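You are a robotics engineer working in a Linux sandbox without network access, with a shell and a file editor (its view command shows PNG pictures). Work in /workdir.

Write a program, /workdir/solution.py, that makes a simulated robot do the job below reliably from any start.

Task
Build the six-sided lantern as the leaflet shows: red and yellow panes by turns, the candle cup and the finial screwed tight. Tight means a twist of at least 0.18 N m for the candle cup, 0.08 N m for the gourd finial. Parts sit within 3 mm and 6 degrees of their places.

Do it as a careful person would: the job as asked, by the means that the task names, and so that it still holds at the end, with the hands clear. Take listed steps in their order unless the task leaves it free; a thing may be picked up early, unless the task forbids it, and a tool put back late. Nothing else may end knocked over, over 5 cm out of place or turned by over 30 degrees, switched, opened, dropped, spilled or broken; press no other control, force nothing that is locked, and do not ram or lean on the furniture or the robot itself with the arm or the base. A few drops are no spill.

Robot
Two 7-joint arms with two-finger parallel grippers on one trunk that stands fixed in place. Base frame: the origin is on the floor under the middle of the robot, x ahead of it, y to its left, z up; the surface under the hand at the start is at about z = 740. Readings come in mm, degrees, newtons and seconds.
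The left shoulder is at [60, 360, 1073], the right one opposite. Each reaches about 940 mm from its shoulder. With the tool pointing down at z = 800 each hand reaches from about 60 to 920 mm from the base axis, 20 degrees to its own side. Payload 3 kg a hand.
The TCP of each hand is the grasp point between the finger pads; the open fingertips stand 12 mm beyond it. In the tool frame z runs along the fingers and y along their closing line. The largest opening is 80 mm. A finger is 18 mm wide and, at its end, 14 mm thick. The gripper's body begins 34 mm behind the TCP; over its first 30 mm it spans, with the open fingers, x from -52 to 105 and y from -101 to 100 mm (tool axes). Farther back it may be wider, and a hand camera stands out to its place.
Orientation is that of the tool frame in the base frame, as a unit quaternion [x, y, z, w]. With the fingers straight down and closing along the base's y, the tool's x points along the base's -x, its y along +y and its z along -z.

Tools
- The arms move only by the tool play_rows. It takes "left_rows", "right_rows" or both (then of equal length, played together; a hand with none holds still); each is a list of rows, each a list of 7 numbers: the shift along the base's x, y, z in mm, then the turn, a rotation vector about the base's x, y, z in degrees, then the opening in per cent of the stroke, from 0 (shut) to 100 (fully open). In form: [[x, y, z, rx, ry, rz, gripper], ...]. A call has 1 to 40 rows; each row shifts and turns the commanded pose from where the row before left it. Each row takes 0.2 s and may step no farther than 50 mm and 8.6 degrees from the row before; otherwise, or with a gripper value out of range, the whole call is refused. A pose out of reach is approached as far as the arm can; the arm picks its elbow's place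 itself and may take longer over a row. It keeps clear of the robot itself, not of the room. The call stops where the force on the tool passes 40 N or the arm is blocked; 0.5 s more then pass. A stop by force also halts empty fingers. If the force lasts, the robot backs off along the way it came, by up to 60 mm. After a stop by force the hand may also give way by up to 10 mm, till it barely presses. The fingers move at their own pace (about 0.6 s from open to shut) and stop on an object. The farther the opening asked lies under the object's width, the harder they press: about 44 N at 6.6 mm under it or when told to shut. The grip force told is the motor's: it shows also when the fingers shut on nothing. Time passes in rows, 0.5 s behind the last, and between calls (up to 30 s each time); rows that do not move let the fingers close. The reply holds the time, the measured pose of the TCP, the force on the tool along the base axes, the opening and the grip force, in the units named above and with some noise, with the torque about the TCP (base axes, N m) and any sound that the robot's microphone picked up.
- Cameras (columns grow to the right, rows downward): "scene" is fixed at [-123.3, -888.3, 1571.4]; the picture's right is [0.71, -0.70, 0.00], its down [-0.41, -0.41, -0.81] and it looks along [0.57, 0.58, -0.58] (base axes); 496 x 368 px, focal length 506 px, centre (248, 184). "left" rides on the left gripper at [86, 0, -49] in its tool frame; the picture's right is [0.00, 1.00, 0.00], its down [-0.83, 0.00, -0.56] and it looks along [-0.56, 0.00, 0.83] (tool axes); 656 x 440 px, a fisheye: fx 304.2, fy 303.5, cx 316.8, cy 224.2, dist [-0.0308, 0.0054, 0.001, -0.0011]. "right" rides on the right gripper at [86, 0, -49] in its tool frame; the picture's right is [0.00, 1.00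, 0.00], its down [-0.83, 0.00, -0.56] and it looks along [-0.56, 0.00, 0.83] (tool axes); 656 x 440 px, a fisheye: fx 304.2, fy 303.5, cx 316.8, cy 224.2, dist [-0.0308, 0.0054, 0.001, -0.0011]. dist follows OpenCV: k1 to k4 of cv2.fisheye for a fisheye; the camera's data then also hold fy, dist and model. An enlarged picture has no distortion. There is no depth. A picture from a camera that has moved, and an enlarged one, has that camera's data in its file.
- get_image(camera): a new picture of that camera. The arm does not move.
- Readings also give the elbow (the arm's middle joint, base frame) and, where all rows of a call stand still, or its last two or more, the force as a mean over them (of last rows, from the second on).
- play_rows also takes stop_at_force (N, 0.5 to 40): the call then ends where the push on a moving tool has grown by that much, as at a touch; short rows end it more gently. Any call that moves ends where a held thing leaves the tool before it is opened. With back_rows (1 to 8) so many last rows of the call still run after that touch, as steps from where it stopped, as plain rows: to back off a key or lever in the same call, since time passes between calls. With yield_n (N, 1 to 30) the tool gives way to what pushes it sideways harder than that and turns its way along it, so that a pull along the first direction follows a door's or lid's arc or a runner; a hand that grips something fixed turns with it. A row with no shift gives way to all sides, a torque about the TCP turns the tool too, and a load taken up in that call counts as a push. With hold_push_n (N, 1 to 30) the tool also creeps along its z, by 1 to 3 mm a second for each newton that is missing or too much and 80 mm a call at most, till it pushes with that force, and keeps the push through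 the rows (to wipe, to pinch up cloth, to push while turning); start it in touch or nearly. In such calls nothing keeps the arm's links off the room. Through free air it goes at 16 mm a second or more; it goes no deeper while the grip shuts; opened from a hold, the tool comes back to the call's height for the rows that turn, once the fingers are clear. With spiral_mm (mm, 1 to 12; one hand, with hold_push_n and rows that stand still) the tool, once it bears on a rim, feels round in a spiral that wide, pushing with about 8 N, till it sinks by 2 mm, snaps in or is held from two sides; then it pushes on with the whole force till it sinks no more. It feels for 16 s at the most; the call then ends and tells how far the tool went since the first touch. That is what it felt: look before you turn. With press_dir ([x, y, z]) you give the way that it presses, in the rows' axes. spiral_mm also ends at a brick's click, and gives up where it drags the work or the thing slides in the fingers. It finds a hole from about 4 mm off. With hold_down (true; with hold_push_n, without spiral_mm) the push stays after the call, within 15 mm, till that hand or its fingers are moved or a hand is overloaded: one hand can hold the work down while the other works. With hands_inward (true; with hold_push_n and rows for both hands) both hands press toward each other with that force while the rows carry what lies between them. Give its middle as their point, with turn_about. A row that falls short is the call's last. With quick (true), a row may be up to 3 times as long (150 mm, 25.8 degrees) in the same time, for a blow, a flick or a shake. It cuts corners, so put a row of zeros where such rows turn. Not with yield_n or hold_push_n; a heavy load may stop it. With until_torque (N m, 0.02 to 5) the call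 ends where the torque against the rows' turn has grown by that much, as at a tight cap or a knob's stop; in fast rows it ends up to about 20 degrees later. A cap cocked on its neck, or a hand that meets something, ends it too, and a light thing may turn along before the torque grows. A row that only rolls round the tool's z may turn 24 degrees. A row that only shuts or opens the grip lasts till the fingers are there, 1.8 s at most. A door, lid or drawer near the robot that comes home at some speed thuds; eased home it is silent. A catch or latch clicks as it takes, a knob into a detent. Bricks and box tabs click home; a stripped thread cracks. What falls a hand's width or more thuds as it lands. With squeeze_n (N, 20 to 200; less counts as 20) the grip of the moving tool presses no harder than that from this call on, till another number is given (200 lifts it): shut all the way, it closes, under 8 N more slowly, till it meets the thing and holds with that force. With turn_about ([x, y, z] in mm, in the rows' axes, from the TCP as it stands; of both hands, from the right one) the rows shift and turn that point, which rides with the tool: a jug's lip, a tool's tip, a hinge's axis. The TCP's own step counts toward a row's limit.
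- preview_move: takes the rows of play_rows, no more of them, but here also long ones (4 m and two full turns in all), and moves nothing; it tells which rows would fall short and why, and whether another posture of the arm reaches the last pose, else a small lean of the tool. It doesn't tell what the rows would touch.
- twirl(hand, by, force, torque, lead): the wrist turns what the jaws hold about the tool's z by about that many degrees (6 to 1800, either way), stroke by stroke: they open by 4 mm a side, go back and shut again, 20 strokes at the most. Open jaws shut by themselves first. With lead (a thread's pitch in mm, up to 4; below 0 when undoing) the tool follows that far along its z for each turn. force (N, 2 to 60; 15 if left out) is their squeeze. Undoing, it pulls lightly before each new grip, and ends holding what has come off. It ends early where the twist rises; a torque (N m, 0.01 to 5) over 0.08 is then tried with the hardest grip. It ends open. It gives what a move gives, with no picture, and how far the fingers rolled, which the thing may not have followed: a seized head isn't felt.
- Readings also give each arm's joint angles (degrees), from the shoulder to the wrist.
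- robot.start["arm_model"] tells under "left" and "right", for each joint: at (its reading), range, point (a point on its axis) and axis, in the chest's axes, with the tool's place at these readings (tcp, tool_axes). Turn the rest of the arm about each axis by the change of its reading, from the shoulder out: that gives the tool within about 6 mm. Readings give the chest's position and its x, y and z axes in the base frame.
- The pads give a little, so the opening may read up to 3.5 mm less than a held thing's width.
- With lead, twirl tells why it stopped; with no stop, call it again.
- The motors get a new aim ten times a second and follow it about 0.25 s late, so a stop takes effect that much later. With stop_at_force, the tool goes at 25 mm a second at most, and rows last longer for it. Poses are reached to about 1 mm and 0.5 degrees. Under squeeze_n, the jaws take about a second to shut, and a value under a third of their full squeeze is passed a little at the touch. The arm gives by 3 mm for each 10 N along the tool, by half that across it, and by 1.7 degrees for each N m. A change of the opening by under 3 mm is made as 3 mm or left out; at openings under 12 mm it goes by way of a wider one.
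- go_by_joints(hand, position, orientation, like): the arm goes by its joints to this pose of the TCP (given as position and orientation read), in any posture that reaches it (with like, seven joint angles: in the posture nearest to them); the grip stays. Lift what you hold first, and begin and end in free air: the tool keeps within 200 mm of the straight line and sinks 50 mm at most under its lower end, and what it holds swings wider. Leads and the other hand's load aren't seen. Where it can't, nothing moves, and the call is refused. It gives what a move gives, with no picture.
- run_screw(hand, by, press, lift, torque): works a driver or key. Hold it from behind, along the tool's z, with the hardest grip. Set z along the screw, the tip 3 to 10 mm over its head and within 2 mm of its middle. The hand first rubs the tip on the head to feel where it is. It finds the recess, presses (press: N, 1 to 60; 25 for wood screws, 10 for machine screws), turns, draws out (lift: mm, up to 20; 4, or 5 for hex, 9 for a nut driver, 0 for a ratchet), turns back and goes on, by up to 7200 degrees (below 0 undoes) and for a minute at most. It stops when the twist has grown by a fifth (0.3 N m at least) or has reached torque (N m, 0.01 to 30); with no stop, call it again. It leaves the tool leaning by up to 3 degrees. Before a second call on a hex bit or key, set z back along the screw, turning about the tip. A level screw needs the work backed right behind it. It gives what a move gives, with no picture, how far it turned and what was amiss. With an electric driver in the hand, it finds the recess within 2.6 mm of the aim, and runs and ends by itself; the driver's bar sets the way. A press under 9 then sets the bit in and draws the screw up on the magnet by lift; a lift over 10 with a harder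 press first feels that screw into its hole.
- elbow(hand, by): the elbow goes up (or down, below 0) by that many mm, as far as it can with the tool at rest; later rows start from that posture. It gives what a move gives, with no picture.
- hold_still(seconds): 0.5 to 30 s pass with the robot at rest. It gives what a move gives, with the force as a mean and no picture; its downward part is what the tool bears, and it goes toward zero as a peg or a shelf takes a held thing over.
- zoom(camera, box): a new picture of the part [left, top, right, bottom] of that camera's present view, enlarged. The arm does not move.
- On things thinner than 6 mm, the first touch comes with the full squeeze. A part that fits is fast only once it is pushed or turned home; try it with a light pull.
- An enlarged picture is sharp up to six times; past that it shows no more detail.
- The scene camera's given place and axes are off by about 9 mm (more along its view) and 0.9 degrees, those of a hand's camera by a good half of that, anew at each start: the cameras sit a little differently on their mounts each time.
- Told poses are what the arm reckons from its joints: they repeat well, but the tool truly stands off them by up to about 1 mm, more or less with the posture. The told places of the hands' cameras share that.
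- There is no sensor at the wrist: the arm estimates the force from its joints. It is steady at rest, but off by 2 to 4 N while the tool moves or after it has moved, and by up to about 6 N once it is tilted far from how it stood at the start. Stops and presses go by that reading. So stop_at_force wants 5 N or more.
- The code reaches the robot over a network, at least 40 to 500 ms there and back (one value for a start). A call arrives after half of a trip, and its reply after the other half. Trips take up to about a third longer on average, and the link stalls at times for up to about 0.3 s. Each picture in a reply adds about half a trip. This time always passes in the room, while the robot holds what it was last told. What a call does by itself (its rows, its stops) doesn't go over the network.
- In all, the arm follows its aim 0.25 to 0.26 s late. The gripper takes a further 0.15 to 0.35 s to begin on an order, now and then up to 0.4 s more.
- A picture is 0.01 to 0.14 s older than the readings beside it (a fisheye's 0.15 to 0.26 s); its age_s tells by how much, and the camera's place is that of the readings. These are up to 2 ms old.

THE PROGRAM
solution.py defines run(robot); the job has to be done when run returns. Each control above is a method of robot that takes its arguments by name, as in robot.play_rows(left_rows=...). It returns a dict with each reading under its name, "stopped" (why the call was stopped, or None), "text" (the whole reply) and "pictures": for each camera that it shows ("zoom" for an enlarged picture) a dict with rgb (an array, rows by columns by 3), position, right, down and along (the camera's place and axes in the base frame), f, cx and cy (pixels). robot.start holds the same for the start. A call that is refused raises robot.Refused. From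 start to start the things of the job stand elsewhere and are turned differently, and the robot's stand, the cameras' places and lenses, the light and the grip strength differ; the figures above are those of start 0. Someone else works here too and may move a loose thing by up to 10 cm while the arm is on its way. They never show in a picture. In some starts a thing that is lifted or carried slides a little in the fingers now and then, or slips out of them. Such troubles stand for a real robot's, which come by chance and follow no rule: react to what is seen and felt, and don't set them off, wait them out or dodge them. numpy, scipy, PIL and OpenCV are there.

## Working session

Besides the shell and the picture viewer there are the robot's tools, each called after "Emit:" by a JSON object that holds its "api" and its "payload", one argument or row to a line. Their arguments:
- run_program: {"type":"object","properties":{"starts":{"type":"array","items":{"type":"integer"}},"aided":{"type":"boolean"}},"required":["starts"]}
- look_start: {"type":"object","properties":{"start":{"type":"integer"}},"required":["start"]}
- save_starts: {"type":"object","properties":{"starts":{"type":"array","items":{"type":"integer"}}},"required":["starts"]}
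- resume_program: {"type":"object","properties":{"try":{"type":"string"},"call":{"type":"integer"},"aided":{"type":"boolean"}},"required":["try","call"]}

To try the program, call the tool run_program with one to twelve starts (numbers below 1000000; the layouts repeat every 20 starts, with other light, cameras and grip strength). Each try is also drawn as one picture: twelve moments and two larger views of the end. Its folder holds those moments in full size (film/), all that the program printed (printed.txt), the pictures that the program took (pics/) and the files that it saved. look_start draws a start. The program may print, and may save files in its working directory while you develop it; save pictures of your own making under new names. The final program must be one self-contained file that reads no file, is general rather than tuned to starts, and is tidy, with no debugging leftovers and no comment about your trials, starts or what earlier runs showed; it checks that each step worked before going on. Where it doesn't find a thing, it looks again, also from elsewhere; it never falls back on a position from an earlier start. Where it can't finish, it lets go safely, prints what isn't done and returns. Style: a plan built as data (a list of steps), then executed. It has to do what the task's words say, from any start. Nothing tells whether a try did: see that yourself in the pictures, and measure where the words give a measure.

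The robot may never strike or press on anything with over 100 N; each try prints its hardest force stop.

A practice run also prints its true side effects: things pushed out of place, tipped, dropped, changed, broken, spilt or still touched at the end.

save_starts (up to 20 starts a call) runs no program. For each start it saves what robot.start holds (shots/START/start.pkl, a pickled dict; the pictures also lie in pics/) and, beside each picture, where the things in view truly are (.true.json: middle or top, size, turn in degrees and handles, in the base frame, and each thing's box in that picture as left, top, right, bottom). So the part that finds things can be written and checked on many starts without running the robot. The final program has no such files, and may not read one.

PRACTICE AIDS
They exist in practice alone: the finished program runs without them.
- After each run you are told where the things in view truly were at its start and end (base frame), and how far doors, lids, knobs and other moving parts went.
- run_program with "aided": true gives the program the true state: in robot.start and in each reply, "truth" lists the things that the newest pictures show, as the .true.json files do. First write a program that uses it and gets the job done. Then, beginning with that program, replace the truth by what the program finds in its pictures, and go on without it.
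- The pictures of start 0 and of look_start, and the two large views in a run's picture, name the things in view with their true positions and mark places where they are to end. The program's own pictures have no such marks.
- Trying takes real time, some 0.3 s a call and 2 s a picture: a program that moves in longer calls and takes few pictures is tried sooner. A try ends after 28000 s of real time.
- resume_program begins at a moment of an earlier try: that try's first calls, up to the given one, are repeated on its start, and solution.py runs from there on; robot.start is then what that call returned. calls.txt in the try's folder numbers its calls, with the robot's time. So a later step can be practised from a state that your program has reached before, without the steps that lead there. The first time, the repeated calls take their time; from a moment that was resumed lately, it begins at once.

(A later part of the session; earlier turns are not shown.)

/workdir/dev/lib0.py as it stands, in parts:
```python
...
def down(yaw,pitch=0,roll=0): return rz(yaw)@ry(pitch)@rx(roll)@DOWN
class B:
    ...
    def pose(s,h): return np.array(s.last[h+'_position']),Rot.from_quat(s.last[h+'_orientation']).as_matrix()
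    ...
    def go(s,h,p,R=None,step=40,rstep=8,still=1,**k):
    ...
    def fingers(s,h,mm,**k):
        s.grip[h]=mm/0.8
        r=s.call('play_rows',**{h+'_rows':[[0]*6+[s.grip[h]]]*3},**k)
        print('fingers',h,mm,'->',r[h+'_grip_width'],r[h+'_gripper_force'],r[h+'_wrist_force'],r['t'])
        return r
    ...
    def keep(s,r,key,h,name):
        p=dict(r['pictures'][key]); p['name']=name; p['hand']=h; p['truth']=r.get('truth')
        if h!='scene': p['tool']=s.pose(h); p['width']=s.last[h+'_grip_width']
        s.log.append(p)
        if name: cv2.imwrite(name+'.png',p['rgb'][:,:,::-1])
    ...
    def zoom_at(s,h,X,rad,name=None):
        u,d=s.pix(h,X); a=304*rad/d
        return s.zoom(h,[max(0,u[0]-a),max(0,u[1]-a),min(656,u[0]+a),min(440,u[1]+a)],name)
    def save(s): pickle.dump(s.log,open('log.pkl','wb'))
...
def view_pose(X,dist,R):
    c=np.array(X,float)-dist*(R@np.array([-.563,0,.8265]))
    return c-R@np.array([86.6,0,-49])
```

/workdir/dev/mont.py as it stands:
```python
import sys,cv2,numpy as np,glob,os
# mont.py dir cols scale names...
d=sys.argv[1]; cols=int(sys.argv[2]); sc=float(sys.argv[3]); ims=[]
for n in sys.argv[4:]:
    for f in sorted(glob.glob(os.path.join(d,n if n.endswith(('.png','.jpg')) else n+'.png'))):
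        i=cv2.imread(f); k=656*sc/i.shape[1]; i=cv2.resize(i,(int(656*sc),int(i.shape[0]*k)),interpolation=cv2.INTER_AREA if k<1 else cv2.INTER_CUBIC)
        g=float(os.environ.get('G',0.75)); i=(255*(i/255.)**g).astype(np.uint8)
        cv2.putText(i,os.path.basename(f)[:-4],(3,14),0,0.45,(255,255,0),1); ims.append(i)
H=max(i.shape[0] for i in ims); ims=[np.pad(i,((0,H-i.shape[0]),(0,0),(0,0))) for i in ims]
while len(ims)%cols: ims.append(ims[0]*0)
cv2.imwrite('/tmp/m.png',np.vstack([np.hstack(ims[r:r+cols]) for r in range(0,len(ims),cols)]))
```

```bash
mkdir -p /workdir/src; cd /workdir; cat > src/a_geometry.py <<'E'
"""Builds the six-sided table lantern with two arms.

Every part has a measured model. The models are fitted to the edges in the hand
cameras' pictures, both on the table and in the fingers, and the arm is steered
by the difference between the held part and its place. Units: mm, degrees, N.
"""
import itertools
from dataclasses import dataclass, field

import cv2
import numpy as np
from scipy import ndimage
from scipy.spatial.transform import Rotation

HANDS = ("left", "right")
TABLE = 740.0
UP = np.array([0.0, 0.0, 1.0])
RANDOM = np.random.default_rng(0)


class Trouble(Exception):
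    """A step did not work as it should."""


# ------------------------------------------------------------------ frames

def shift(x=0.0, y=0.0, z=0.0):
    frame = np.eye(4)
    frame[:3, 3] = x, y, z
    return frame


def turn(x=0.0, y=0.0, z=0.0):
    """The frame turned by a rotation vector in degrees."""
    frame = np.eye(4)
    frame[:3, :3] = cv2.Rodrigues(np.radians([x, y, z], dtype=float))[0]
    return frame


def inverse(frame):
    return np.linalg.inv(frame)


def apply(frame, points):
    return np.asarray(points, float) @ frame[:3, :3].T + frame[:3, 3]


def origin(frame):
    return frame[:3, 3].copy()


def placed(frame, point):
    frame = frame.copy()
    frame[:3, 3] = point
    return frame


def nudged(frame, step):
    """The frame shifted along and turned about the outer axes, at its own origin."""
    return placed(turn(*step[3:6]) @ frame, origin(frame) + step[:3])


def difference(start, goal):
    """The step that nudges one frame onto another."""
    spin = Rotation.from_matrix(goal[:3, :3] @ start[:3, :3].T).as_rotvec(degrees=True)
    return np.r_[origin(goal) - origin(start), spin]


def norm(vector):
    return float(np.linalg.norm(vector))


def unit(vector):
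    return vector / np.maximum(np.linalg.norm(vector, axis=-1, keepdims=True), 1e-9)


def wrap(angle, period=360.0):
    return (angle + period / 2) % period - period / 2


def bearing(vector):
    return float(np.degrees(np.arctan2(vector[1], vector[0])))


def tilt(frame):
    """The angle between the frame's z and the vertical."""
    return float(np.degrees(np.arccos(np.clip(frame[2, 2], -1, 1))))


def aligning(axis, goal):
    """The least turn that brings one direction onto another."""
    normal = np.cross(axis, goal)
    angle = np.degrees(np.arctan2(norm(normal), axis @ goal))
    return turn(*(unit(normal) * angle)) if norm(normal) > 1e-9 else turn(x=angle)


def tool_pose(point, yaw, pitch=0.0, roll=0.0):
    """Fingers down; at yaw 0 the camera is on the robot's side, and pitch raises it."""
    return shift(*point) @ turn(z=yaw) @ turn(y=pitch) @ turn(x=roll) @ turn(y=180)


def tool_yaw(tool):
    return wrap(bearing(tool[:3, 1]) - 90)


# ------------------------------------------------------------------ shapes

@dataclass
class Shape:
    """A mesh. Each edge names two corners, the two faces at it, and whether it shows as a crease."""
    corners: np.ndarray
    faces: np.ndarray
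    normals: np.ndarray
    edges: np.ndarray

    def __add__(self, other):
        corners, faces = len(self.corners), len(self.faces)
        return Shape(np.vstack([self.corners, other.corners]),
                     np.vstack([self.faces, other.faces + corners]),
                     np.vstack([self.normals, other.normals]),
                     np.vstack([self.edges, other.edges + [corners, corners, faces, faces, 0]]))

    def moved(self, frame):
        return Shape(apply(frame, self.corners), self.faces, self.normals @ frame[:3, :3].T, self.edges)

    def plain(self):
        """The same body, hiding what lies behind it but with no edges to look for."""
        return Shape(self.corners, self.faces, self.normals, self.edges[:0])


def joined(shapes):
    shapes = list(shapes)
    return sum(shapes[1:], shapes[0])


def loft(rings, creases=(), ribs=False):
    """The skin over rings of points that run anticlockwise and climb on the outside."""
    rings = np.asarray(rings, float)
    count, sides = rings.shape[:2]
    ring, side = np.divmod(np.arange((count - 1) * sides), sides)
    a, b = ring * sides + side, ring * sides + (side + 1) % sides
    c, d = b + sides, a + sides
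    corners = rings.reshape(-1, 3)
    normals = unit(np.cross(corners[c] - corners[a], corners[d] - corners[b]))
    along = np.c_[a, d, a, ring * sides + (side - 1) % sides, np.full(len(a), int(ribs))]
    around = np.c_[a, b, a, a - sides, np.isin(ring, creases)][ring > 0]
    return Shape(corners, np.vstack([np.c_[a, b, c], np.c_[a, c, d]]),
                 np.vstack([normals, normals]), np.vstack([along, around]))


def lathe(profile, creases=(), sides=40, ribs=False):
    """A turned body from (radius, height) pairs; with few sides the radius is that of the flats."""
    angle = np.arange(sides) * 2 * np.pi / sides
    scale = 1 / np.cos(np.pi / sides) if sides < 12 else 1.0
    return loft([np.c_[r * scale * np.cos(angle), r * scale * np.sin(angle), np.full(sides, z)]
                 for r, z in profile], creases, ribs)


def slab(*levels, creases=(), ribs=False):
    """A body through rectangles, each given as (x0, x1, y0, y1, z) from the lowest up."""
    rings = [np.array([[x0, y0, z], [x1, y0, z], [x1, y1, z], [x0, y1, z]], float)
             for x0, x1, y0, y1, z in levels]
    ends = [np.tile(ring.mean(0), (4, 1)) for ring in (rings[0], rings[-1])]
    return loft([ends[0], *rings, ends[1]], creases, ribs)


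def box(x0, x1, y0, y1, z0, z1):
    return slab((x0, x1, y0, y1, z0), (x0, x1, y0, y1, z1), creases=(1, 2), ribs=True)


def outline(points, normal):
    """A closed line drawn on a face."""
    index = np.arange(len(points))
    return Shape(np.array(points, float), np.zeros((1, 3), int), np.array([normal], float),
                 np.c_[index, np.roll(index, -1), 0 * index, 0 * index, 0 * index + 1])


def tube(path, radius, sides=10):
    """A wire along a path of (x, z) pairs."""
    path = np.array([[x, 0, z] for x, z in path], float)
    across = np.array([0.0, 1.0, 0.0])
    angle = (np.arange(sides) * 2 * np.pi / sides)[:, None]
    return loft([point + radius * (np.cos(angle) * across + np.sin(angle) * np.cross(way, across))
                 for point, way in zip(path, unit(np.gradient(path, axis=0)))])


def sixfold(shape, phase=0.0):
    return joined(shape.moved(turn(z=phase + 60 * k)) for k in range(6))

E
cat > src/c_vision.py <<'E'

# ------------------------------------------------------------------ pictures

class View:
    """A picture from a hand's camera, with the frame of that camera in the base frame."""

    def __init__(self, picture, camera, tool=None, opening=0.0):
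        self.rgb = picture["rgb"].astype(np.float32)
        self.soft = cv2.GaussianBlur(self.rgb, (0, 0), 0.8)
        self.size = np.array(self.rgb.shape[1::-1])
        self.focal = np.array([picture["f"], picture.get("fy", picture["f"])])
        self.centre = np.array([picture["cx"], picture["cy"]])
        self.dist = picture.get("dist") if picture.get("model") == "fisheye" else None
        self.camera, self.tool, self.opening = camera, tool, opening

    def bend(self, angle):
        return angle * (1 + sum(k * angle ** (2 * i + 2) for i, k in enumerate(self.dist)))

    def project(self, points):
        """The pixels of points given in the camera's frame."""
        flat, depth = points[..., :2], points[..., 2:]
        if self.dist is None:
            return flat / np.maximum(depth, 1.0) * self.focal + self.centre
        radius = np.maximum(np.linalg.norm(flat, axis=-1, keepdims=True), 1e-9)
        return flat / radius * self.bend(np.minimum(np.arctan2(radius, depth), 1.5)) * self.focal + self.centre

    def pixels(self, points):
        return self.project(apply(inverse(self.camera), points))

    def inside(self, pixels, margin=2.0):
        good = ((pixels >= margin) & (pixels <= self.size - 1 - margin)).all(-1)
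        if self.dist is not None:
            good &= np.linalg.norm((pixels - self.centre) / self.focal, axis=-1) < 1.0
        return good

    def rays(self, pixels):
        """The base-frame directions in which pixels look."""
        flat = (np.asarray(pixels, float) - self.centre) / self.focal
        if self.dist is None:
            depth = np.ones_like(flat[..., :1])
        else:
            angle = radius = np.linalg.norm(flat, axis=-1, keepdims=True)
            for _ in range(4):
                angle = angle + radius - self.bend(angle)
            flat, depth = unit(flat) * np.sin(angle), np.cos(angle)
        return unit(np.concatenate([flat, depth], -1)) @ self.camera[:3, :3].T

    def on_level(self, pixels, height):
        rays, eye = self.rays(pixels), origin(self.camera)
        return eye + rays * (height - eye[2]) / np.minimum(rays[..., 2:], -0.05)

    def hand(self):
        """The fingers and the gripper's body in the base frame."""
        return hand_shape(self.opening).moved(self.tool)


def sample(image, pixels):
    pixels = np.asarray(pixels, np.float32)
    return cv2.remap(image, pixels[..., 0], pixels[..., 1], cv2.INTER_LINEAR, borderMode=cv2.BORDER_REPLICATE)


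def hidden(points, shape, slack=0.01):
    """Which points lie behind the shape, both in the camera's frame."""
    a, b, c = (shape.corners[shape.faces[:, k]] for k in range(3))
    normals = np.cross(b - a, c - a)
    offsets = (normals * a).sum(1)
    front = offsets < -1e-6
    a, b, c, normals, offsets = a[front], b[front], c[front], normals[front], offsets[front]
    hit = points @ normals.T * (1 - slack) < offsets
    for first, second in ((a, b), (b, c), (c, a)):
        hit &= points @ np.cross(first, second).T <= 0
    return hit.any(1)


def visible_marks(view, shape, frame, others, count):
    """Evenly spread points on the edges that show: their edges' corners and their shares of the way."""
    body = shape.moved(frame)
    first, second, left, right, crease = shape.edges.T
    facing = [(body.normals[face] * body.corners[first]).sum(1) < 0 for face in (left, right)]
    shows = (facing[0] != facing[1]) | ((crease > 0) & facing[0])
    ends = shape.edges[shows, :2]
    rays = unit(body.corners[ends])
    length = np.linalg.norm(rays[:, 1] - rays[:, 0], axis=1)
    total = np.r_[0, np.cumsum(length)]
    way = (np.arange(count) + 0.5) / count * total[-1]
    which = np.minimum(np.searchsorted(total, way) - 1, len(ends) - 1)
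    share = ((way - total[which]) / np.maximum(length[which], 1e-9))[:, None]
    ends = ends[which]
    points = body.corners[ends[:, 0]] * (1 - share) + body.corners[ends[:, 1]] * share
    keep = view.inside(view.project(points), 4) & (points[:, 2] > 15)
    keep[keep] = ~hidden(points[keep], body + others.moved(inverse(view.camera)))
    return ends[keep], share[keep]


def edge_strength(view, pixels, normals, offsets):
    """How strongly the colour changes across each mark, at each offset along its normal."""
    line = pixels[:, None] + normals[:, None] * offsets[:, :, None]
    sideways = normals[:, None, ::-1] * [1, -1]
    colour = sum(sample(view.soft, line + k * sideways) for k in (-2.0, 0.0, 2.0)) / 3
    slope = np.linalg.norm(np.gradient(colour, axis=1), axis=2)
    return slope * view.inside(line), colour.mean(2)


class Marks:
    """The edge marks of a shape in several views, and what the pictures hold across them."""

    def __init__(self, shape, views, others, place, state, free, count):
        self.parts, self.views = [], views
        trials = [state] + [state + 0.01 * np.eye(len(state))[k] for k in free]
        for index, frames in enumerate(zip(*map(place, trials))):
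            view = views[index]
            ends, share = visible_marks(view, shape, frames[0], others[index], count)
            start, end = shape.corners[ends[:, 0]], shape.corners[ends[:, 1]]
            points = start + (end - start) * share
            pixels = [view.project(apply(frame, points)) for frame in frames]
            along = unit(view.project(apply(frames[0], points + 0.05 * unit(end - start))) - pixels[0])
            normals = along[:, ::-1] * [1, -1]
            slopes = np.stack([((p - pixels[0]) * normals).sum(1) / 0.01 for p in pixels[1:]], 1)
            self.parts.append((pixels[0], normals, slopes))
        self.slopes = np.vstack([part[2] for part in self.parts])

    def scan(self, reach):
        """Reads the pictures up to reach pixels to both sides of every mark."""
        self.reach = reach
        offsets = np.arange(-reach, reach + 1.0)
        read = [edge_strength(view, pixels, normals, np.tile(offsets, (len(pixels), 1)))
                for view, (pixels, normals, _) in zip(self.views, self.parts) if len(pixels)]
        slope, level = (np.vstack(column) for column in zip(*read))
        before, after = np.roll(slope, 1, 1), np.roll(slope, -1, 1)
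        peak = (slope > before) & (slope >= after)
        peak[:, [0, -1]] = False
        contrast = slope / (level + 25)
        self.worth = peak * np.clip((contrast - 0.02) / 0.07, 0, 1)
        self.where = offsets + peak * 0.5 * (after - before) / np.maximum(2 * slope - before - after, 1e-6)

    def search(self, mean, spread, tries=1200):
        """The step that puts most marks on edges, by ever narrower random trials."""
        rows = np.arange(len(self.slopes))
        distance = np.abs(np.arange(-self.reach, self.reach + 1))
        best = np.zeros(len(mean))
        seeds = mean + RANDOM.standard_normal((tries * 2, len(mean))) * spread
        for narrow in (0.2, 0.1, 0.05):
            width = max(1.0, self.reach * narrow * 0.5)
            bell = -0.5 * (distance[distance <= 3 * width] / width) ** 2
            table = np.exp(ndimage.grey_dilation(np.log(self.worth + 1e-3), structure=bell[None]))
            table[:, [0, -1]] = 0
            seeds[0] = best
            column = np.clip(np.rint(seeds @ self.slopes.T).astype(int) + self.reach, 0, 2 * self.reach)
            score = table[rows, column].mean(1) - 0.002 * (((seeds - mean) / spread) ** 2).sum(1)
            elite = seeds[np.argsort(-score)[:30]]
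            best = elite[0]
            seeds = elite[RANDOM.integers(30, size=tries)]
            seeds = seeds + RANDOM.standard_normal(seeds.shape) * spread * narrow
        return best

    def settle(self, step, mean, spread, widths):
        """Robust least squares from a step on; returns it with each mark's weight."""
        rows = np.arange(len(self.slopes))
        for width in widths:
            miss = self.where - (self.slopes @ step)[:, None]
            likely = self.worth * np.exp(-0.5 * (miss / width) ** 2)
            column = likely.argmax(1)
            weight, self.found = likely[rows, column], self.where[rows, column]
            weighted = self.slopes.T * weight / (2 * width ** 2)
            self.certainty = weighted @ self.slopes + np.diag(spread ** -2.0)
            step = np.linalg.solve(self.certainty, weighted @ self.found + mean / spread ** 2)
        return step, weight


@dataclass
class Fit:
    state: np.ndarray
    support: float
    marks: int
    pose: np.ndarray = None


def fit_state(shape, views, place, spread, others=None, count=350, searches=2):
    """Fits the numbers that place(numbers) turns into the shape's frame in each camera's frame."""
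    spread = np.array(spread, float)
    free = np.flatnonzero(spread)
    others = [view.hand() + others if others else view.hand() for view in views]
    state, support, total = np.zeros(len(spread)), 0.0, 0
    for stage in range(searches + 2):
        marks = Marks(shape, views, others, place, state, free, count)
        total = len(marks.slopes)
        if total < 12:
            return Fit(state, 0.0, total)
        step = np.zeros(len(free))
        if stage < searches:
            wide = spread[free] * 0.4 ** stage
            doubt = np.percentile(np.linalg.norm(marks.slopes * wide, axis=1), 80)
            marks.scan(int(np.clip(2.5 * doubt, 6, 90)))
            step = marks.search(step, wide)
            widths = np.geomspace(max(2.5, marks.reach / 15), 1.5, 6)
        else:
            marks.scan(8)
            widths = (2.5, 2.0, 1.5, 1.2, 1.2, 1.2)
        step, weight = marks.settle(step, -state[free], spread[free], widths)
        state[free] += step
        support = float(weight.mean())
    return Fit(state, support, total)


def fit_pose(shape, views, pose, spread, others=None, axes=None, **options):
    """Fits a shape's base-frame pose; spread is the doubt in shift and turn along the given axes."""
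    axes = np.eye(3) if axes is None else axes[:3, :3]
    cameras = [inverse(view.camera) for view in views]

    def moved(state):
        return nudged(pose, np.r_[axes @ state[:3], axes @ state[3:]])

    fit = fit_state(shape, views, lambda state: [camera @ moved(state) for camera in cameras],
                    spread, others, **options)
    fit.pose = moved(fit.state)
    return fit

E
cat > src/b_models.py <<'E'

def base_shape(h=32., a=62., sa=47.5, sl=20.3, sw=3.3, st=46., sr=4., fa=66., low=22.):
    slot = outline([(-sl, sa - sw, h), (sl, sa - sw, h), (sl, sa + sw, h), (-sl, sa + sw, h)], UP)
    return (lathe([(0, low), (a, low), (a, h), (0, h)], (2,), 6) + sixfold(slot)
            + lathe([(0, 0), (fa, 0), (fa, 5), (0, 5)], (), 6).plain()
            + lathe([(sr, h), (sr, st - 1), (sr - 1, st), (0, st)], (), 20))


def hand_shape(opening):
    inner = opening / 2
    finger = slab((-13, 13, inner + 4, inner + 27, -36), (-10, 10, inner - 0.5, inner + 15, -10),
                  (-10, 10, inner - 0.5, inner + 15, 11))
    return (finger + finger.moved(turn(z=180)) + box(-22, 22, -101, 101, -70, -35)).plain()

E
cat > dev/core.py <<'E'
import pickle,glob,sys,time,json
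for f in sorted(glob.glob('/workdir/src/*.py')): exec(compile(open(f).read(),f,'exec'))
np.set_printoptions(precision=3,suppress=True,linewidth=170)
def told(p):
    T=np.eye(4); A=np.c_[p['right'],p['down'],p['along']]; u,_,v=np.linalg.svd(A); T[:3,:3]=u@v; T[:3,3]=p['position']; return T
NOM=np.eye(4); NOM[:3,:3]=np.array([[0,1,0],[-.8269,0,-.5624],[-.5624,0,.8269]]).T; NOM[:3,3]=[86,0,-48.6]
def mkview(p,corr=np.eye(4),usetool=False):
    C=told(p); tool=C@inverse(NOM)
    if usetool:
        tool=placed(tool,p['tool'][0]); C=tool@NOM
    return View(p,C@corr,tool,p['width'])
def draw(view,shape,pose,others=None,img=None,col=(0,255,255),n=900,g=.7,scale=1):
    if img is None:
        img=(255*(view.rgb[:,:,::-1]/255.)**g).astype('u1').copy()
        if scale!=1: img=cv2.resize(img,None,fx=scale,fy=scale,interpolation=cv2.INTER_CUBIC)
    F=inverse(view.camera)@pose; o=view.hand()+others if others else view.hand()
    e,s=visible_marks(view,shape,F,o,n); P=shape.corners[e[:,0]]*(1-s)+shape.corners[e[:,1]]*s
    for u in view.project(apply(F,P)):
        u=(u+.5)*scale-.5; img[int(round(u[1])),int(round(u[0]))]=col
    return img
def show(ims,cols=3,sc=1,f='/tmp/m.png'):
    H=max(i.shape[0] for i in ims);W=max(i.shape[1] for i in ims); ims=[np.pad(i,((0,H-i.shape[0]),(0,W-i.shape[1]),(0,0))) for i in ims]
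    while len(ims)%cols: ims.append(ims[0]*0)
    m=np.vstack([np.hstack(ims[r:r+cols]) for r in range(0,len(ims),cols)])
    if sc!=1: m=cv2.resize(m,None,fx=sc,fy=sc,interpolation=cv2.INTER_AREA)
    cv2.imwrite(f,m)
def shapefit(make,p0,free,views,place,spread,others=None,iters=5,count=700,reach=8,pspread=2.,x0=None,widths=(3,2,1.5,1.2,1,1),lens=False):
    """joint fit of shape numbers and state; place(x)-> model->camera frames"""
    p=dict(p0); spread=np.array(spread,float); x=np.zeros(len(spread)) if x0 is None else x0.copy(); fr=np.flatnonzero(spread)
    for it in range(iters):
        sh=make(**p); vs=[make(**{**p,k:p[k]+.01}).corners for k in free]
        m=Marks.__new__(Marks); m.views=views; m.parts=[]
        F=[place(x)]+[place(x+.01*np.eye(len(x))[k]) for k in fr]
        for i,v in enumerate(views):
            e,s=visible_marks(v,sh,F[0][i],v.hand()+others if others else v.hand(),count)
            pt=lambda C:C[e[:,0]]*(1-s)+C[e[:,1]]*s
            P=pt(sh.corners); u=v.project(apply(F[0][i],P))
            al=unit(v.project(apply(F[0][i],P+.05*unit(sh.corners[e[:,1]]-sh.corners[e[:,0]])))-u); n=al[:,::-1]*[1,-1]
            J=[v.project(apply(f[i],P)) for f in F[1:]]+[v.project(apply(F[0][i],pt(C))) for C in vs]
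            if lens: J+=[v.centre+(u-v.centre)*1.0001,u+[.01,0],u+[0,.01]]
            m.parts.append((u,n,np.stack([((j-u)*n).sum(1)/.01 for j in J],1)))
        m.slopes=np.vstack([q[2] for q in m.parts]); m.scan(reach)
        sp=np.r_[spread[fr],np.full(len(free),pspread),[1,1,1] if lens else []]
        st,w=m.settle(np.zeros(len(sp)),np.r_[-x[fr],np.zeros(len(sp)-len(fr))],sp,widths)
        x[fr]+=st[:len(fr)]
        for k,d in zip(free,st[len(fr):]): p[k]+=d
        if lens:
            for v in views: v.focal=v.focal*(1+st[-3]/100); v.centre=v.centre+st[-2:]
    r=m.found-m.slopes@st; sd=np.sqrt(np.diag(np.linalg.inv(m.certainty)))
    print('support %.2f rms %.2f'%(w.mean(),np.sqrt((w*r*r).sum()/w.sum())),{k:(round(float(p[k]),2),round(float(d),2)) for k,d in zip(free,sd[len(fr):])})
    return p,x
E
cat > /tmp/a.py <<'E'
exec(open('/workdir/dev/core.py').read())
L=pickle.load(open('runs/004_start10/log.pkl','rb')); D={p['name']:p for p in L}
sh=base_shape(); B0=shift(627,46,740)@turn(z=-90)
ims=[]
for n in [f'baseR{i}' for i in range(7)]+[f'baseL{i}' for i in range(7)]:
    v=mkview(D[n]); t=time.time()
    f=fit_pose(sh,[v],B0,[4,4,4,.5,.5,1.5],searches=3)
    print(n,f.state,f.support,f.marks,time.time()-t); ims.append(draw(v,sh,f.pose))
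show(ims[:4],2)
E
python3 /tmp/a.py
```

```text
baseR0 [ 0.781  1.    -1.559  0.086  0.129 -1.266] 0.8288096285108117 350 0.08066177368164062
baseR1 [ 0.62   0.801 -1.311  0.037  0.133 -1.265] 0.8077057160900243 350 0.06357479095458984
baseR2 [ 1.394 -0.124 -0.799 -0.114  0.058 -1.219] 0.809952441977076 350 0.042537689208984375
baseR3 [ 0.739  0.084 -1.346  0.058 -0.048 -1.203] 0.8739953595565467 350 0.04323577880859375
baseR4 [ 0.887  1.38  -1.463  0.388  0.251 -1.018] 0.7833867038680685 350 0.0587306022644043
baseR5 [ 1.217  1.316 -1.852  0.209  0.188 -1.169] 0.8086189724747643 350 0.04281139373779297
baseR6 [ 0.83   1.36  -1.016  0.09  -0.085 -1.148] 0.7964759476770169 350 0.04293036460876465
baseL0 [-1.585 -4.167  3.997 -0.324  0.549 -0.081] 0.8172850865739364 350 0.05057573318481445
baseL1 [-3.377 -1.775  3.419 -0.025  0.446  0.003] 0.8134641936135208 350 0.06007957458496094
baseL2 [-2.366  1.594  3.366  0.144  0.135  0.014] 0.7861595798572953 350 0.06345105171203613
baseL3 [-2.304 -2.509  4.007  0.476  0.     0.043] 0.8651467979372562 350 0.05069112777709961
baseL4 [-5.347 -1.905  3.07  -0.201  0.701 -0.193] 0.7880078872330566 350 0.05127525329589844
baseL5 [ 1.088 -4.006  4.108 -0.503  0.388 -0.05 ] 0.8267269220943321 350 0.05965375900268555
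baseL6 [ 2.986 -3.306  4.277 -0.726  0.107 -0.023] 0.7908400269786856 350 0.06177043914794922
```

```bash
cd /workdir; cat > /tmp/a.py <<'E'
exec(open('/workdir/dev/core.py').read())
L=pickle.load(open('runs/004_start10/log.pkl','rb')); D={p['name']:p for p in L}
B0=shift(627,46,740)@turn(z=-90)
names=[f'baseR{i}' for i in range(7)]+[f'baseL{i}' for i in range(7)]
for usetool in (False,True):
  V=[mkview(D[n],usetool=usetool) for n in names]
  def place(x):
    B=nudged(B0,x[:6]); return [inverse(v.camera@nudged(np.eye(4),x[6:12] if i<7 else x[12:18]))@B for i,v in enumerate(V)]
  sp=[3,3,.01,.01,.01,1]+[3,3,3,.7,.7,.7]*2
  x0=np.zeros(18)
  for k in (0,1):
    f=fit_state(base_shape(),V[7*k:7*k+7],lambda x:place(np.r_[x[:6],x[6:],x[6:]])[7*k:7*k+7],sp[:12],searches=4); print(f.state,f.support); x0[6+6*k:12+6*k]=f.state[6:]; x0[:6]=f.state[:6]
  p0=dict(h=32., a=62., sa=47.5, sl=20.3, sw=3.3, st=46., sr=4., low=22.)
  p,x=shapefit(base_shape,p0,list(p0),V,place,sp,x0=x0,widths=(4,3,2,2,2))
  print(x)
  sh=base_shape(**p); B=nudged(B0,x[:6])
  for i,v in enumerate(V):
    v.camera=v.camera@nudged(np.eye(4),x[6:12] if i<7 else x[12:18])
    f=fit_pose(sh,[v],B,[1,1,1,.2,.2,.5],searches=1); print(names[i],f.state,round(f.support,2))
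E
python3 /tmp/a.py
```

```text
[ 1.136  0.818 -0.002  0.001  0.006 -0.425 -1.173  1.211 -1.029  0.016  0.285 -0.767] 0.7569327846765401
[ 0.179 -0.807 -0.002 -0.007 -0.002 -0.518  2.57  -4.35   4.306 -0.706  0.15   0.569] 0.7337507549319917
support 0.75 rms 1.22 {'h': (30.74, 0.07), 'a': (62.37, 0.09), 'sa': (47.67, 0.07), 'sl': (20.22, 0.05), 'sw': (3.31, 0.02), 'st': (44.85, 0.22), 'sr': (3.56, 0.07), 'low': (17.74, 0.09)}
[ 0.861  0.267  0.     0.002  0.015  0.377 -2.879 -0.409 -0.918 -0.17   0.706 -1.462  0.557 -1.985  3.566 -0.046  0.804 -0.075]
baseR0 [ 0.134  0.209 -0.271 -0.091 -0.054 -0.013] 0.89
baseR1 [ 0.321  0.408  0.032  0.062 -0.074  0.005] 0.88
baseR2 [0.387 0.143 0.311 0.146 0.023 0.025] 0.89
baseR3 [ 0.181 -0.212  0.113  0.063  0.155 -0.009] 0.89
baseR4 [ 0.72   0.769 -0.161 -0.257 -0.324 -0.031] 0.93
baseR5 [-0.141  0.154 -0.454 -0.084  0.132  0.024] 0.9
baseR6 [ 0.241  0.813  0.327 -0.039  0.085  0.039] 0.89
baseL0 [-0.929  0.074  0.029  0.145  0.327  0.005] 0.89
baseL1 [ 0.    -0.406  0.316  0.356  0.195  0.044] 0.87
baseL2 [ 0.051 -1.617  0.068  0.068 -0.265  0.014] 0.84
baseL3 [ 0.256 -0.468 -0.032  0.142 -0.182 -0.206] 0.84
baseL4 [-0.489  0.199  0.078  0.063  0.422  0.124] 0.94
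baseL5 [-0.58  -0.231  0.4    0.028  0.468  0.071] 0.92
baseL6 [-0.972 -0.788  0.287 -0.299  0.373  0.004] 0.9
[ 0.274  0.865  0.     0.004  0.004 -0.464 -1.38   0.64  -0.839 -0.103  0.353 -0.692] 0.7697736184783543
[ 0.16  -0.028 -0.002 -0.004  0.001 -0.485  2.813 -3.414  3.871 -0.509  0.111  0.553] 0.7757633595117932
support 0.88 rms 0.89 {'h': (31.48, 0.06), 'a': (62.38, 0.09), 'sa': (47.62, 0.07), 'sl': (20.25, 0.04), 'sw': (3.33, 0.01), 'st': (45.11, 0.2), 'sr': (3.9, 0.06), 'low': (18.75, 0.08)}
[ 0.213  0.481  0.     0.003  0.008 -0.212 -2.082 -0.235 -1.259 -0.227  0.494 -0.899  2.753 -2.541  3.204 -0.238  0.205  0.322]
baseR0 [ 0.074  0.137 -0.196  0.008 -0.098 -0.027] 0.89
baseR1 [ 0.137  0.263  0.085  0.106 -0.016 -0.028] 0.88
baseR2 [0.19  0.066 0.438 0.022 0.065 0.017] 0.89
baseR3 [ 0.08   0.063 -0.046  0.063  0.126 -0.004] 0.9
baseR4 [ 0.43   0.081  0.012  0.049 -0.187  0.059] 0.94
baseR5 [-0.127  0.212 -0.457 -0.012  0.038  0.044] 0.89
baseR6 [-0.1    0.539  0.099 -0.042  0.003  0.06 ] 0.9
baseL0 [-0.414 -0.095  0.23  -0.037  0.302 -0.054] 0.91
baseL1 [ 0.11  -0.097  0.271  0.126  0.28  -0.017] 0.89
baseL2 [ 0.057 -0.636 -0.344  0.035 -0.056 -0.08 ] 0.85
baseL3 [ 0.352 -0.313 -0.434  0.079 -0.148 -0.044] 0.85
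baseL4 [-0.507  0.027  0.108  0.002  0.263  0.006] 0.95
baseL5 [-0.201 -0.257 -0.009 -0.076  0.257  0.007] 0.92
baseL6 [-0.434 -0.454  0.237 -0.231  0.223  0.026] 0.93
```

```bash
cd /workdir; cat > /tmp/a.py <<'E'
exec(open('/workdir/dev/core.py').read())
L=pickle.load(open('runs/004_start10/log.pkl','rb')); D={p['name']:p for p in L}
corrL=nudged(np.eye(4),np.array([2.753,-2.541,3.204,-0.238,0.205,0.322]))
def rect(n,half,s,zc=0):
    v=mkview(D[n],corrL,True)
    g=np.arange(-half,half,1/s); X,Z=np.meshgrid(g,g); W=np.stack([500+X,-40+0*X,960+zc-Z],-1)
    im=sample(v.rgb,v.pixels(W))[:,:,::-1]; im=(255*(im/255.)**.6).astype('u1').copy()
    st=5 if half<50 else 10
    for k in range(-int(half)//st*st,int(half),st):
        q=int((k+half)*s); cv2.line(im,(q,0),(q,8),(0,0,255)); cv2.line(im,(0,q),(8,q),(0,0,255)); cv2.putText(im,str(k),(q,20),0,.35,(0,0,255)); cv2.putText(im,str(-k),(10,q+4),0,.35,(0,0,255))
        for j in range(-int(half)//st*st,int(half),st): cv2.circle(im,(q,int((j+half)*s)),1,(0,0,255),-1)
    return im
show([rect('pan_side',30,12),rect('cup_side',30,12),rect('fin_under',30,12),rect('roof_side',90,4)],2)
E
python3 /tmp/a.py
```

```text
(no output)
```

View /tmp/m.png

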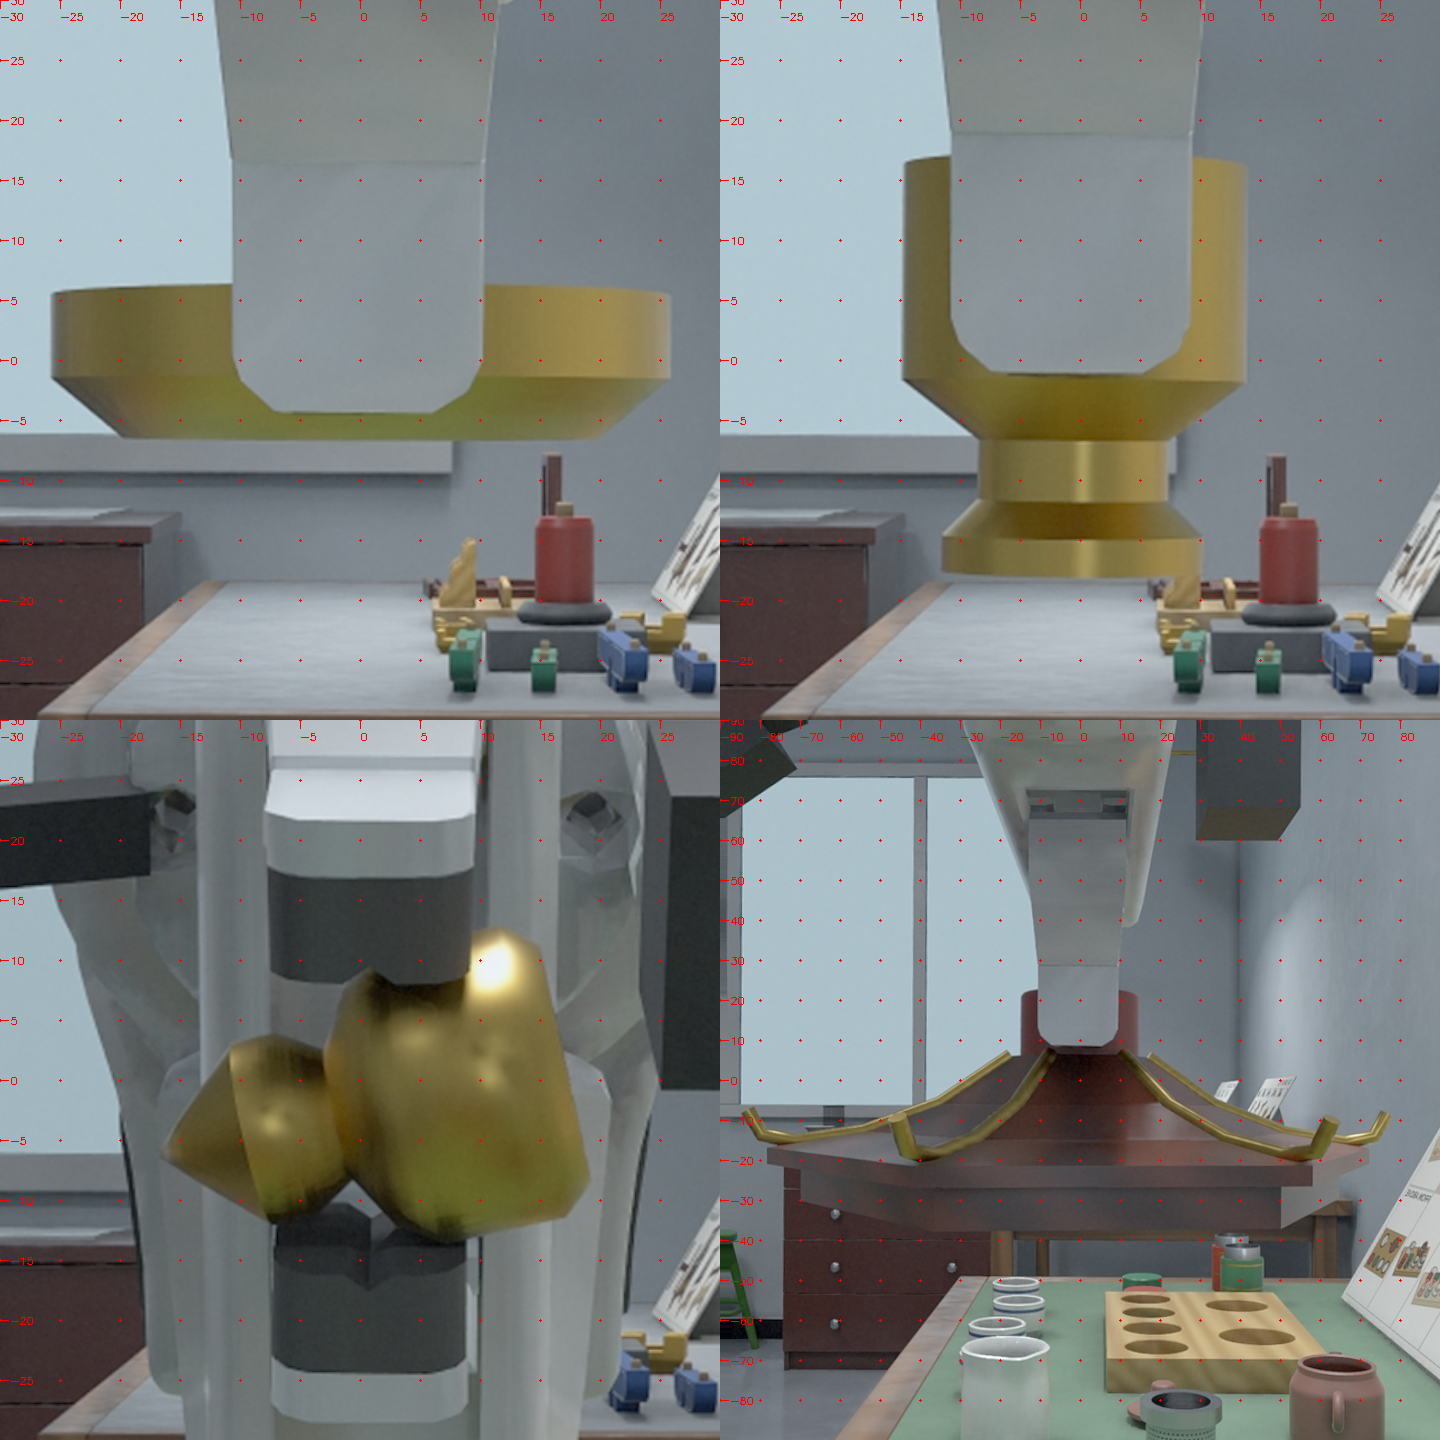

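```bash
cd /workdir; python3 - <<'E'
s=open('dev/lib0.py').read()
s=s.replace("        s.log.append(p)","        p['tools']={k:s.pose(k) for k in ('left','right')}; p['widths']={k:s.last[k+'_grip_width'] for k in ('left','right')}\n        s.log.append(p)")
open('dev/lib0.py','w').write(s)
E
cat dev/lib0.py > solution.py; cat >> solution.py <<'E'
def run(robot):
    b=B(robot)
    base=np.array([543,-24,772.])
    b.go('left',[400,500,1100],down(0))
    for i,(yaw,pitch,d) in enumerate([(0,0,200),(60,0,200),(120,0,230),(60,25,200),(30,-25,220),(-30,0,160),(-70,0,260)]):
        R=down(yaw,pitch)
        b.go('right',view_pose(base,d,R),R,still=4)
        b.zoom_at('right',base,80,f'baseR{i}')
    for nm,X,rad in [('pan',[381,-131,746],32),('candle',[403,-328,775],42),('fin',[349,-237,753],25),('cup',[413,-241,757],25),('roof',[581,-242,765],85)]:
        for i,(yaw,pitch) in enumerate([(0,0),(100,-15),(-70,20),(40,-30)]):
            R=down(yaw,pitch)
            b.go('right',view_pose(X,215,R),R,still=4)
            b.zoom_at('right',X,rad,f'{nm}{i}')
    b.go('right',[450,-250,1050],down(0))
    b.go('left',[500,0,1050],down(0))
    for i,(yaw,pitch,d) in enumerate([(0,0,260),(-60,0,280),(-120,0,280),(-60,20,260),(-30,-25,300),(30,0,220),(70,0,220)]):
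        R=down(yaw,pitch)
        b.go('left',view_pose(base,d,R),R,still=4)
        b.zoom_at('left',base,80,f'baseL{i}')
    b.go('left',[450,130,1000],down(0))
    H=np.array([500,220,800.])
    for i,(yaw,pitch,d) in enumerate([(-12,0,300),(-60,0,300),(-102,0,300),(-12,25,300),(40,-15,300)]):
        R=down(yaw,pitch); b.go('left',view_pose(H,d,R),R,still=4); b.zoom_at('left',H,135,f'holder{i}')
    n=np.array([np.cos(np.radians(-12)),np.sin(np.radians(-12)),0])
    X=np.array([459,156,806.])
    R=down(-102)
    G=X-5*n+[0,0,52]
    b.go('left',G+[0,0,80],R); b.fingers('left',40); b.go('left',G,R,step=20,still=2)
    b.fingers('left',0,squeeze_n=30)
    b.go('left',G+[0,0,130],R,step=20,still=4)
    b.zoom_at('left',G+[0,0,130-30],50,'pane_in')
    b.zoom_at('left',G+[0,0,130-100],30,'pane_in1')
    b.zoom_at('left',G+[0,0,130],20,'pane_in2')
    S=np.array([450,100,950.]); RR=down(90,-56)
    b.go('right',view_pose(S,260,RR),RR,still=2)
    for i,yaw in enumerate([-90,-45,0]):
        b.go('left',S+[0,0,52],down(yaw),still=4); b.zoom_at('right',S,70,f'pane_side{i}');b.zoom_at('right',S-[0,0,45],40,f'pane_sideb{i}')
    b.save()
E
```

```text
(no output)
```

Emit:
{"api": "run_program", "payload": {
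  "starts": [18]
}}

```text
start 18: the program ran to its end; ended at 174 s after 100 calls; force stops 0; side effects: lantern pane5 is still touched; picture: runs/006_start18/film.png
truly, at the start (base frame, mm): lantern base middle [543.0, -24.0, 763.0], turned 75.0 degrees; drip pan middle [381.0, -131.0, 746.0], turned -103.0 degrees; battery candle middle [403.0, -328.0, 775.0], turned 139.0 degrees; red lantern pane middle [489.0, 297.0, 806.0], turned -102.0 degrees; yellow lantern pane middle [553.0, 283.0, 806.0], turned -102.0 degrees; red lantern pane middle [474.0, 226.0, 806.0], turned -102.0 degrees; yellow lantern pane middle [538.0, 212.0, 806.0], turned -102.0 degrees; red lantern pane middle [523.0, 142.0, 806.0], turned -102.0 degrees; yellow lantern pane middle [459.0, 156.0, 806.0], turned -102.0 degrees; lantern roof middle [581.0, -242.0, 772.0], turned -87.0 degrees; candle cup middle [413.0, -241.0, 757.0], turned -66.0 degrees; gourd finial middle [349.0, -237.0, 753.0], turned 104.0 degrees; panel holder middle [500.0, 220.0, 750.0], turned -102.0 degrees; leaflet middle [844.0, 0.0, 873.0], turned -84.0 degrees; steel infuser middle [503.0, -430.0, 759.0], turned -90.0 degrees; small pitcher middle [398.0, -460.0, 771.0], turned -110.0 degrees
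truly, at the end (base frame, mm): lantern base middle [543.0, -24.0, 763.0], turned 75.0 degrees; drip pan middle [381.0, -131.0, 746.0], turned -103.0 degrees; red lantern pane middle [489.0, 297.0, 806.0], turned -102.0 degrees; yellow lantern pane middle [553.0, 283.0, 806.0], turned -102.0 degrees; red lantern pane middle [474.0, 226.0, 806.0], turned -102.0 degrees; yellow lantern pane middle [538.0, 212.0, 806.0], turned -102.0 degrees; red lantern pane middle [523.0, 142.0, 806.0], turned -102.0 degrees; yellow lantern pane middle [450.0, 100.0, 950.0], turned 0.0 degrees; lantern roof middle [581.0, -242.0, 772.0], turned -87.0 degrees; candle cup middle [413.0, -241.0, 757.0], turned -66.0 degrees; panel holder middle [500.0, 220.0, 750.0], turned -102.0 degrees; leaflet middle [844.0, 0.0, 873.0], turned -84.0 degrees; steel infuser middle [503.0, -430.0, 759.0], turned -90.0 degrees
0.08 -0.1 ] F [-1.0, 1.1, 0.0] T [-0.16, -0.03, 0.03] w 80.0 stop None
go left t=122.4 to [543.3 -24.5 948.3] err [ 0.  -0.  -0.6] [-0.1   0.    0.06] F [0.3, 0.9, 0.7] T [0.1, 0.14, 0.05] w 80.0 stop None
go left t=125.5 to [405.6  55.3 917.5] err [-0.6  0.2  0.2] [-0.35 -0.04 -0.13] F [-1.7, -0.3, 1.4] T [0.1, -0.15, 0.31] w 80.0 stop None
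go left t=128.8 to [510.7 -42.6 904.8] err [-0.1 -0.4  0.4] [ 0.3   0.2  -0.09] F [-0.5, 1.1, 0.1] T [-0.02, 0.06, 0.03] w 80.0 stop None
go left t=131.5 to [530.3 -59.  904.8] err [0.  0.4 0.5] [-0.38 -0.26  0.05] F [-0.8, 0.6, -0.4] T [-0.02, 0.02, 0.05] w 80.0 stop None
go left t=134.2 to [ 450  130 1000] err [ 0.2 -0.4 -0.5] [0.34 0.11 0.  ] F [-1.1, -1.0, 0.3] T [0.24, -0.04, 0.0] w 80.0 stop None
go left t=136.1 to [419.5 237.1 999. ] err [ 0.1  0.3 -0.4] [-0.04 -0.34  0.07] F [0.7, 1.0, 1.0] T [-0.06, 0.01, 0.05] w 80.0 stop None
go left t=139.1 to [458.8 291.3 999. ] err [-0.  -0.3  0.3] [-0.1   0.06 -0.  ] F [-1.1, 0.2, 0.2] T [-0.12, -0.19, 0.08] w 80.0 stop None
go left t=141.8 to [517.1 300.5 999. ] err [ 0.5 -0.   0.1] [ 0.18  0.14 -0.02] F [-0.8, 0.7, 0.2] T [0.03, -0.03, 0.05] w 80.0 stop None
go left t=145.7 to [ 509.3  218.  1015.1] err [-0.8  0.3 -0.8] [ 0.21 -0.05 -0.28] F [0.3, 1.3, 0.2] T [-0.01, 0.15, 0.03] w 80.0 stop None
go left t=149.0 to [399.7 135.8 970.9] err [-0.2 -0.3  0.6] [-0.39 -0.19  0.07] F [0.0, 1.0, 2.2] T [-0.01, 0.22, 0.04] w 80.0 stop None
go left t=153.5 to [454.1 157.  938. ] err [-0.4  0.1 -1.4] [-0.02 -0.16  0.07] F [-1.6, 0.4, 1.3] T [-0.07, -0.07, 0.21] w 80.0 stop None
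fingers left 40 -> 40.1 0.1 [-1.5, 0.4, 1.4] 155.1
go left t=156.9 to [454.1 157.  858. ] err [-0.3 -0.4 -0.1] [-0.02 -0.16  0.07] F [-0.5, -0.1, 1.3] T [0.16, 0.13, 0.15] w 40.1 stop None
fingers left 0 -> 6.1 37.4 [-0.7, -0.1, 1.4] 159.0
go left t=161.9 to [454.1 157.  988. ] err [0.7 0.6 0.4] [-0.02 -0.16  0.07] F [-0.6, 0.1, 0.1] T [0.16, 0.04, -0.07] w 6.1 stop None
go right t=165.9 to [450.  -71.  993.2] err [-0.3 -0.4 -0.9] [ 0.03 -0.    0.  ] F [0.0, -1.3, 1.2] T [0.15, -0.37, 0.05] w 80.0 stop None
go left t=167.7 to [ 450.  100. 1002.] err [ 0.1 -0.1 -0.3] [ 0.08  0.4  -0.4 ] F [-0.1, 0.2, 0.7] T [-0.02, 0.17, 0.06] w 6.1 stop None
go left t=170.6 to [ 450.  100. 1002.] err [ 0.2 -0.1 -0.5] [ 0.06 -0.15 -0.13] F [0.6, -0.2, 1.2] T [0.14, 0.14, 0.07] w 6.1 stop None
go left t=173.4 to [ 450.  100. 1002.] err [0.1 0.  0.1] [ 0.23 -0.23  0.23] F [-0.3, 1.3, 0.4] T [-0.06, 0.05, 0.03] w 6.1 stop None
```

```bash
cd /workdir; grep -v "stop None" runs/006*/printed.txt;  python3 dev/mont.py runs/006_start18 3 0.9 pane_side0 pane_sideb0 pane_sideb2 pane_in pane_in1 pane_in2
```

```text
fingers left 40 -> 40.1 0.1 [-1.5, 0.4, 1.4] 155.1
fingers left 0 -> 6.1 37.4 [-0.7, -0.1, 1.4] 159.0
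```

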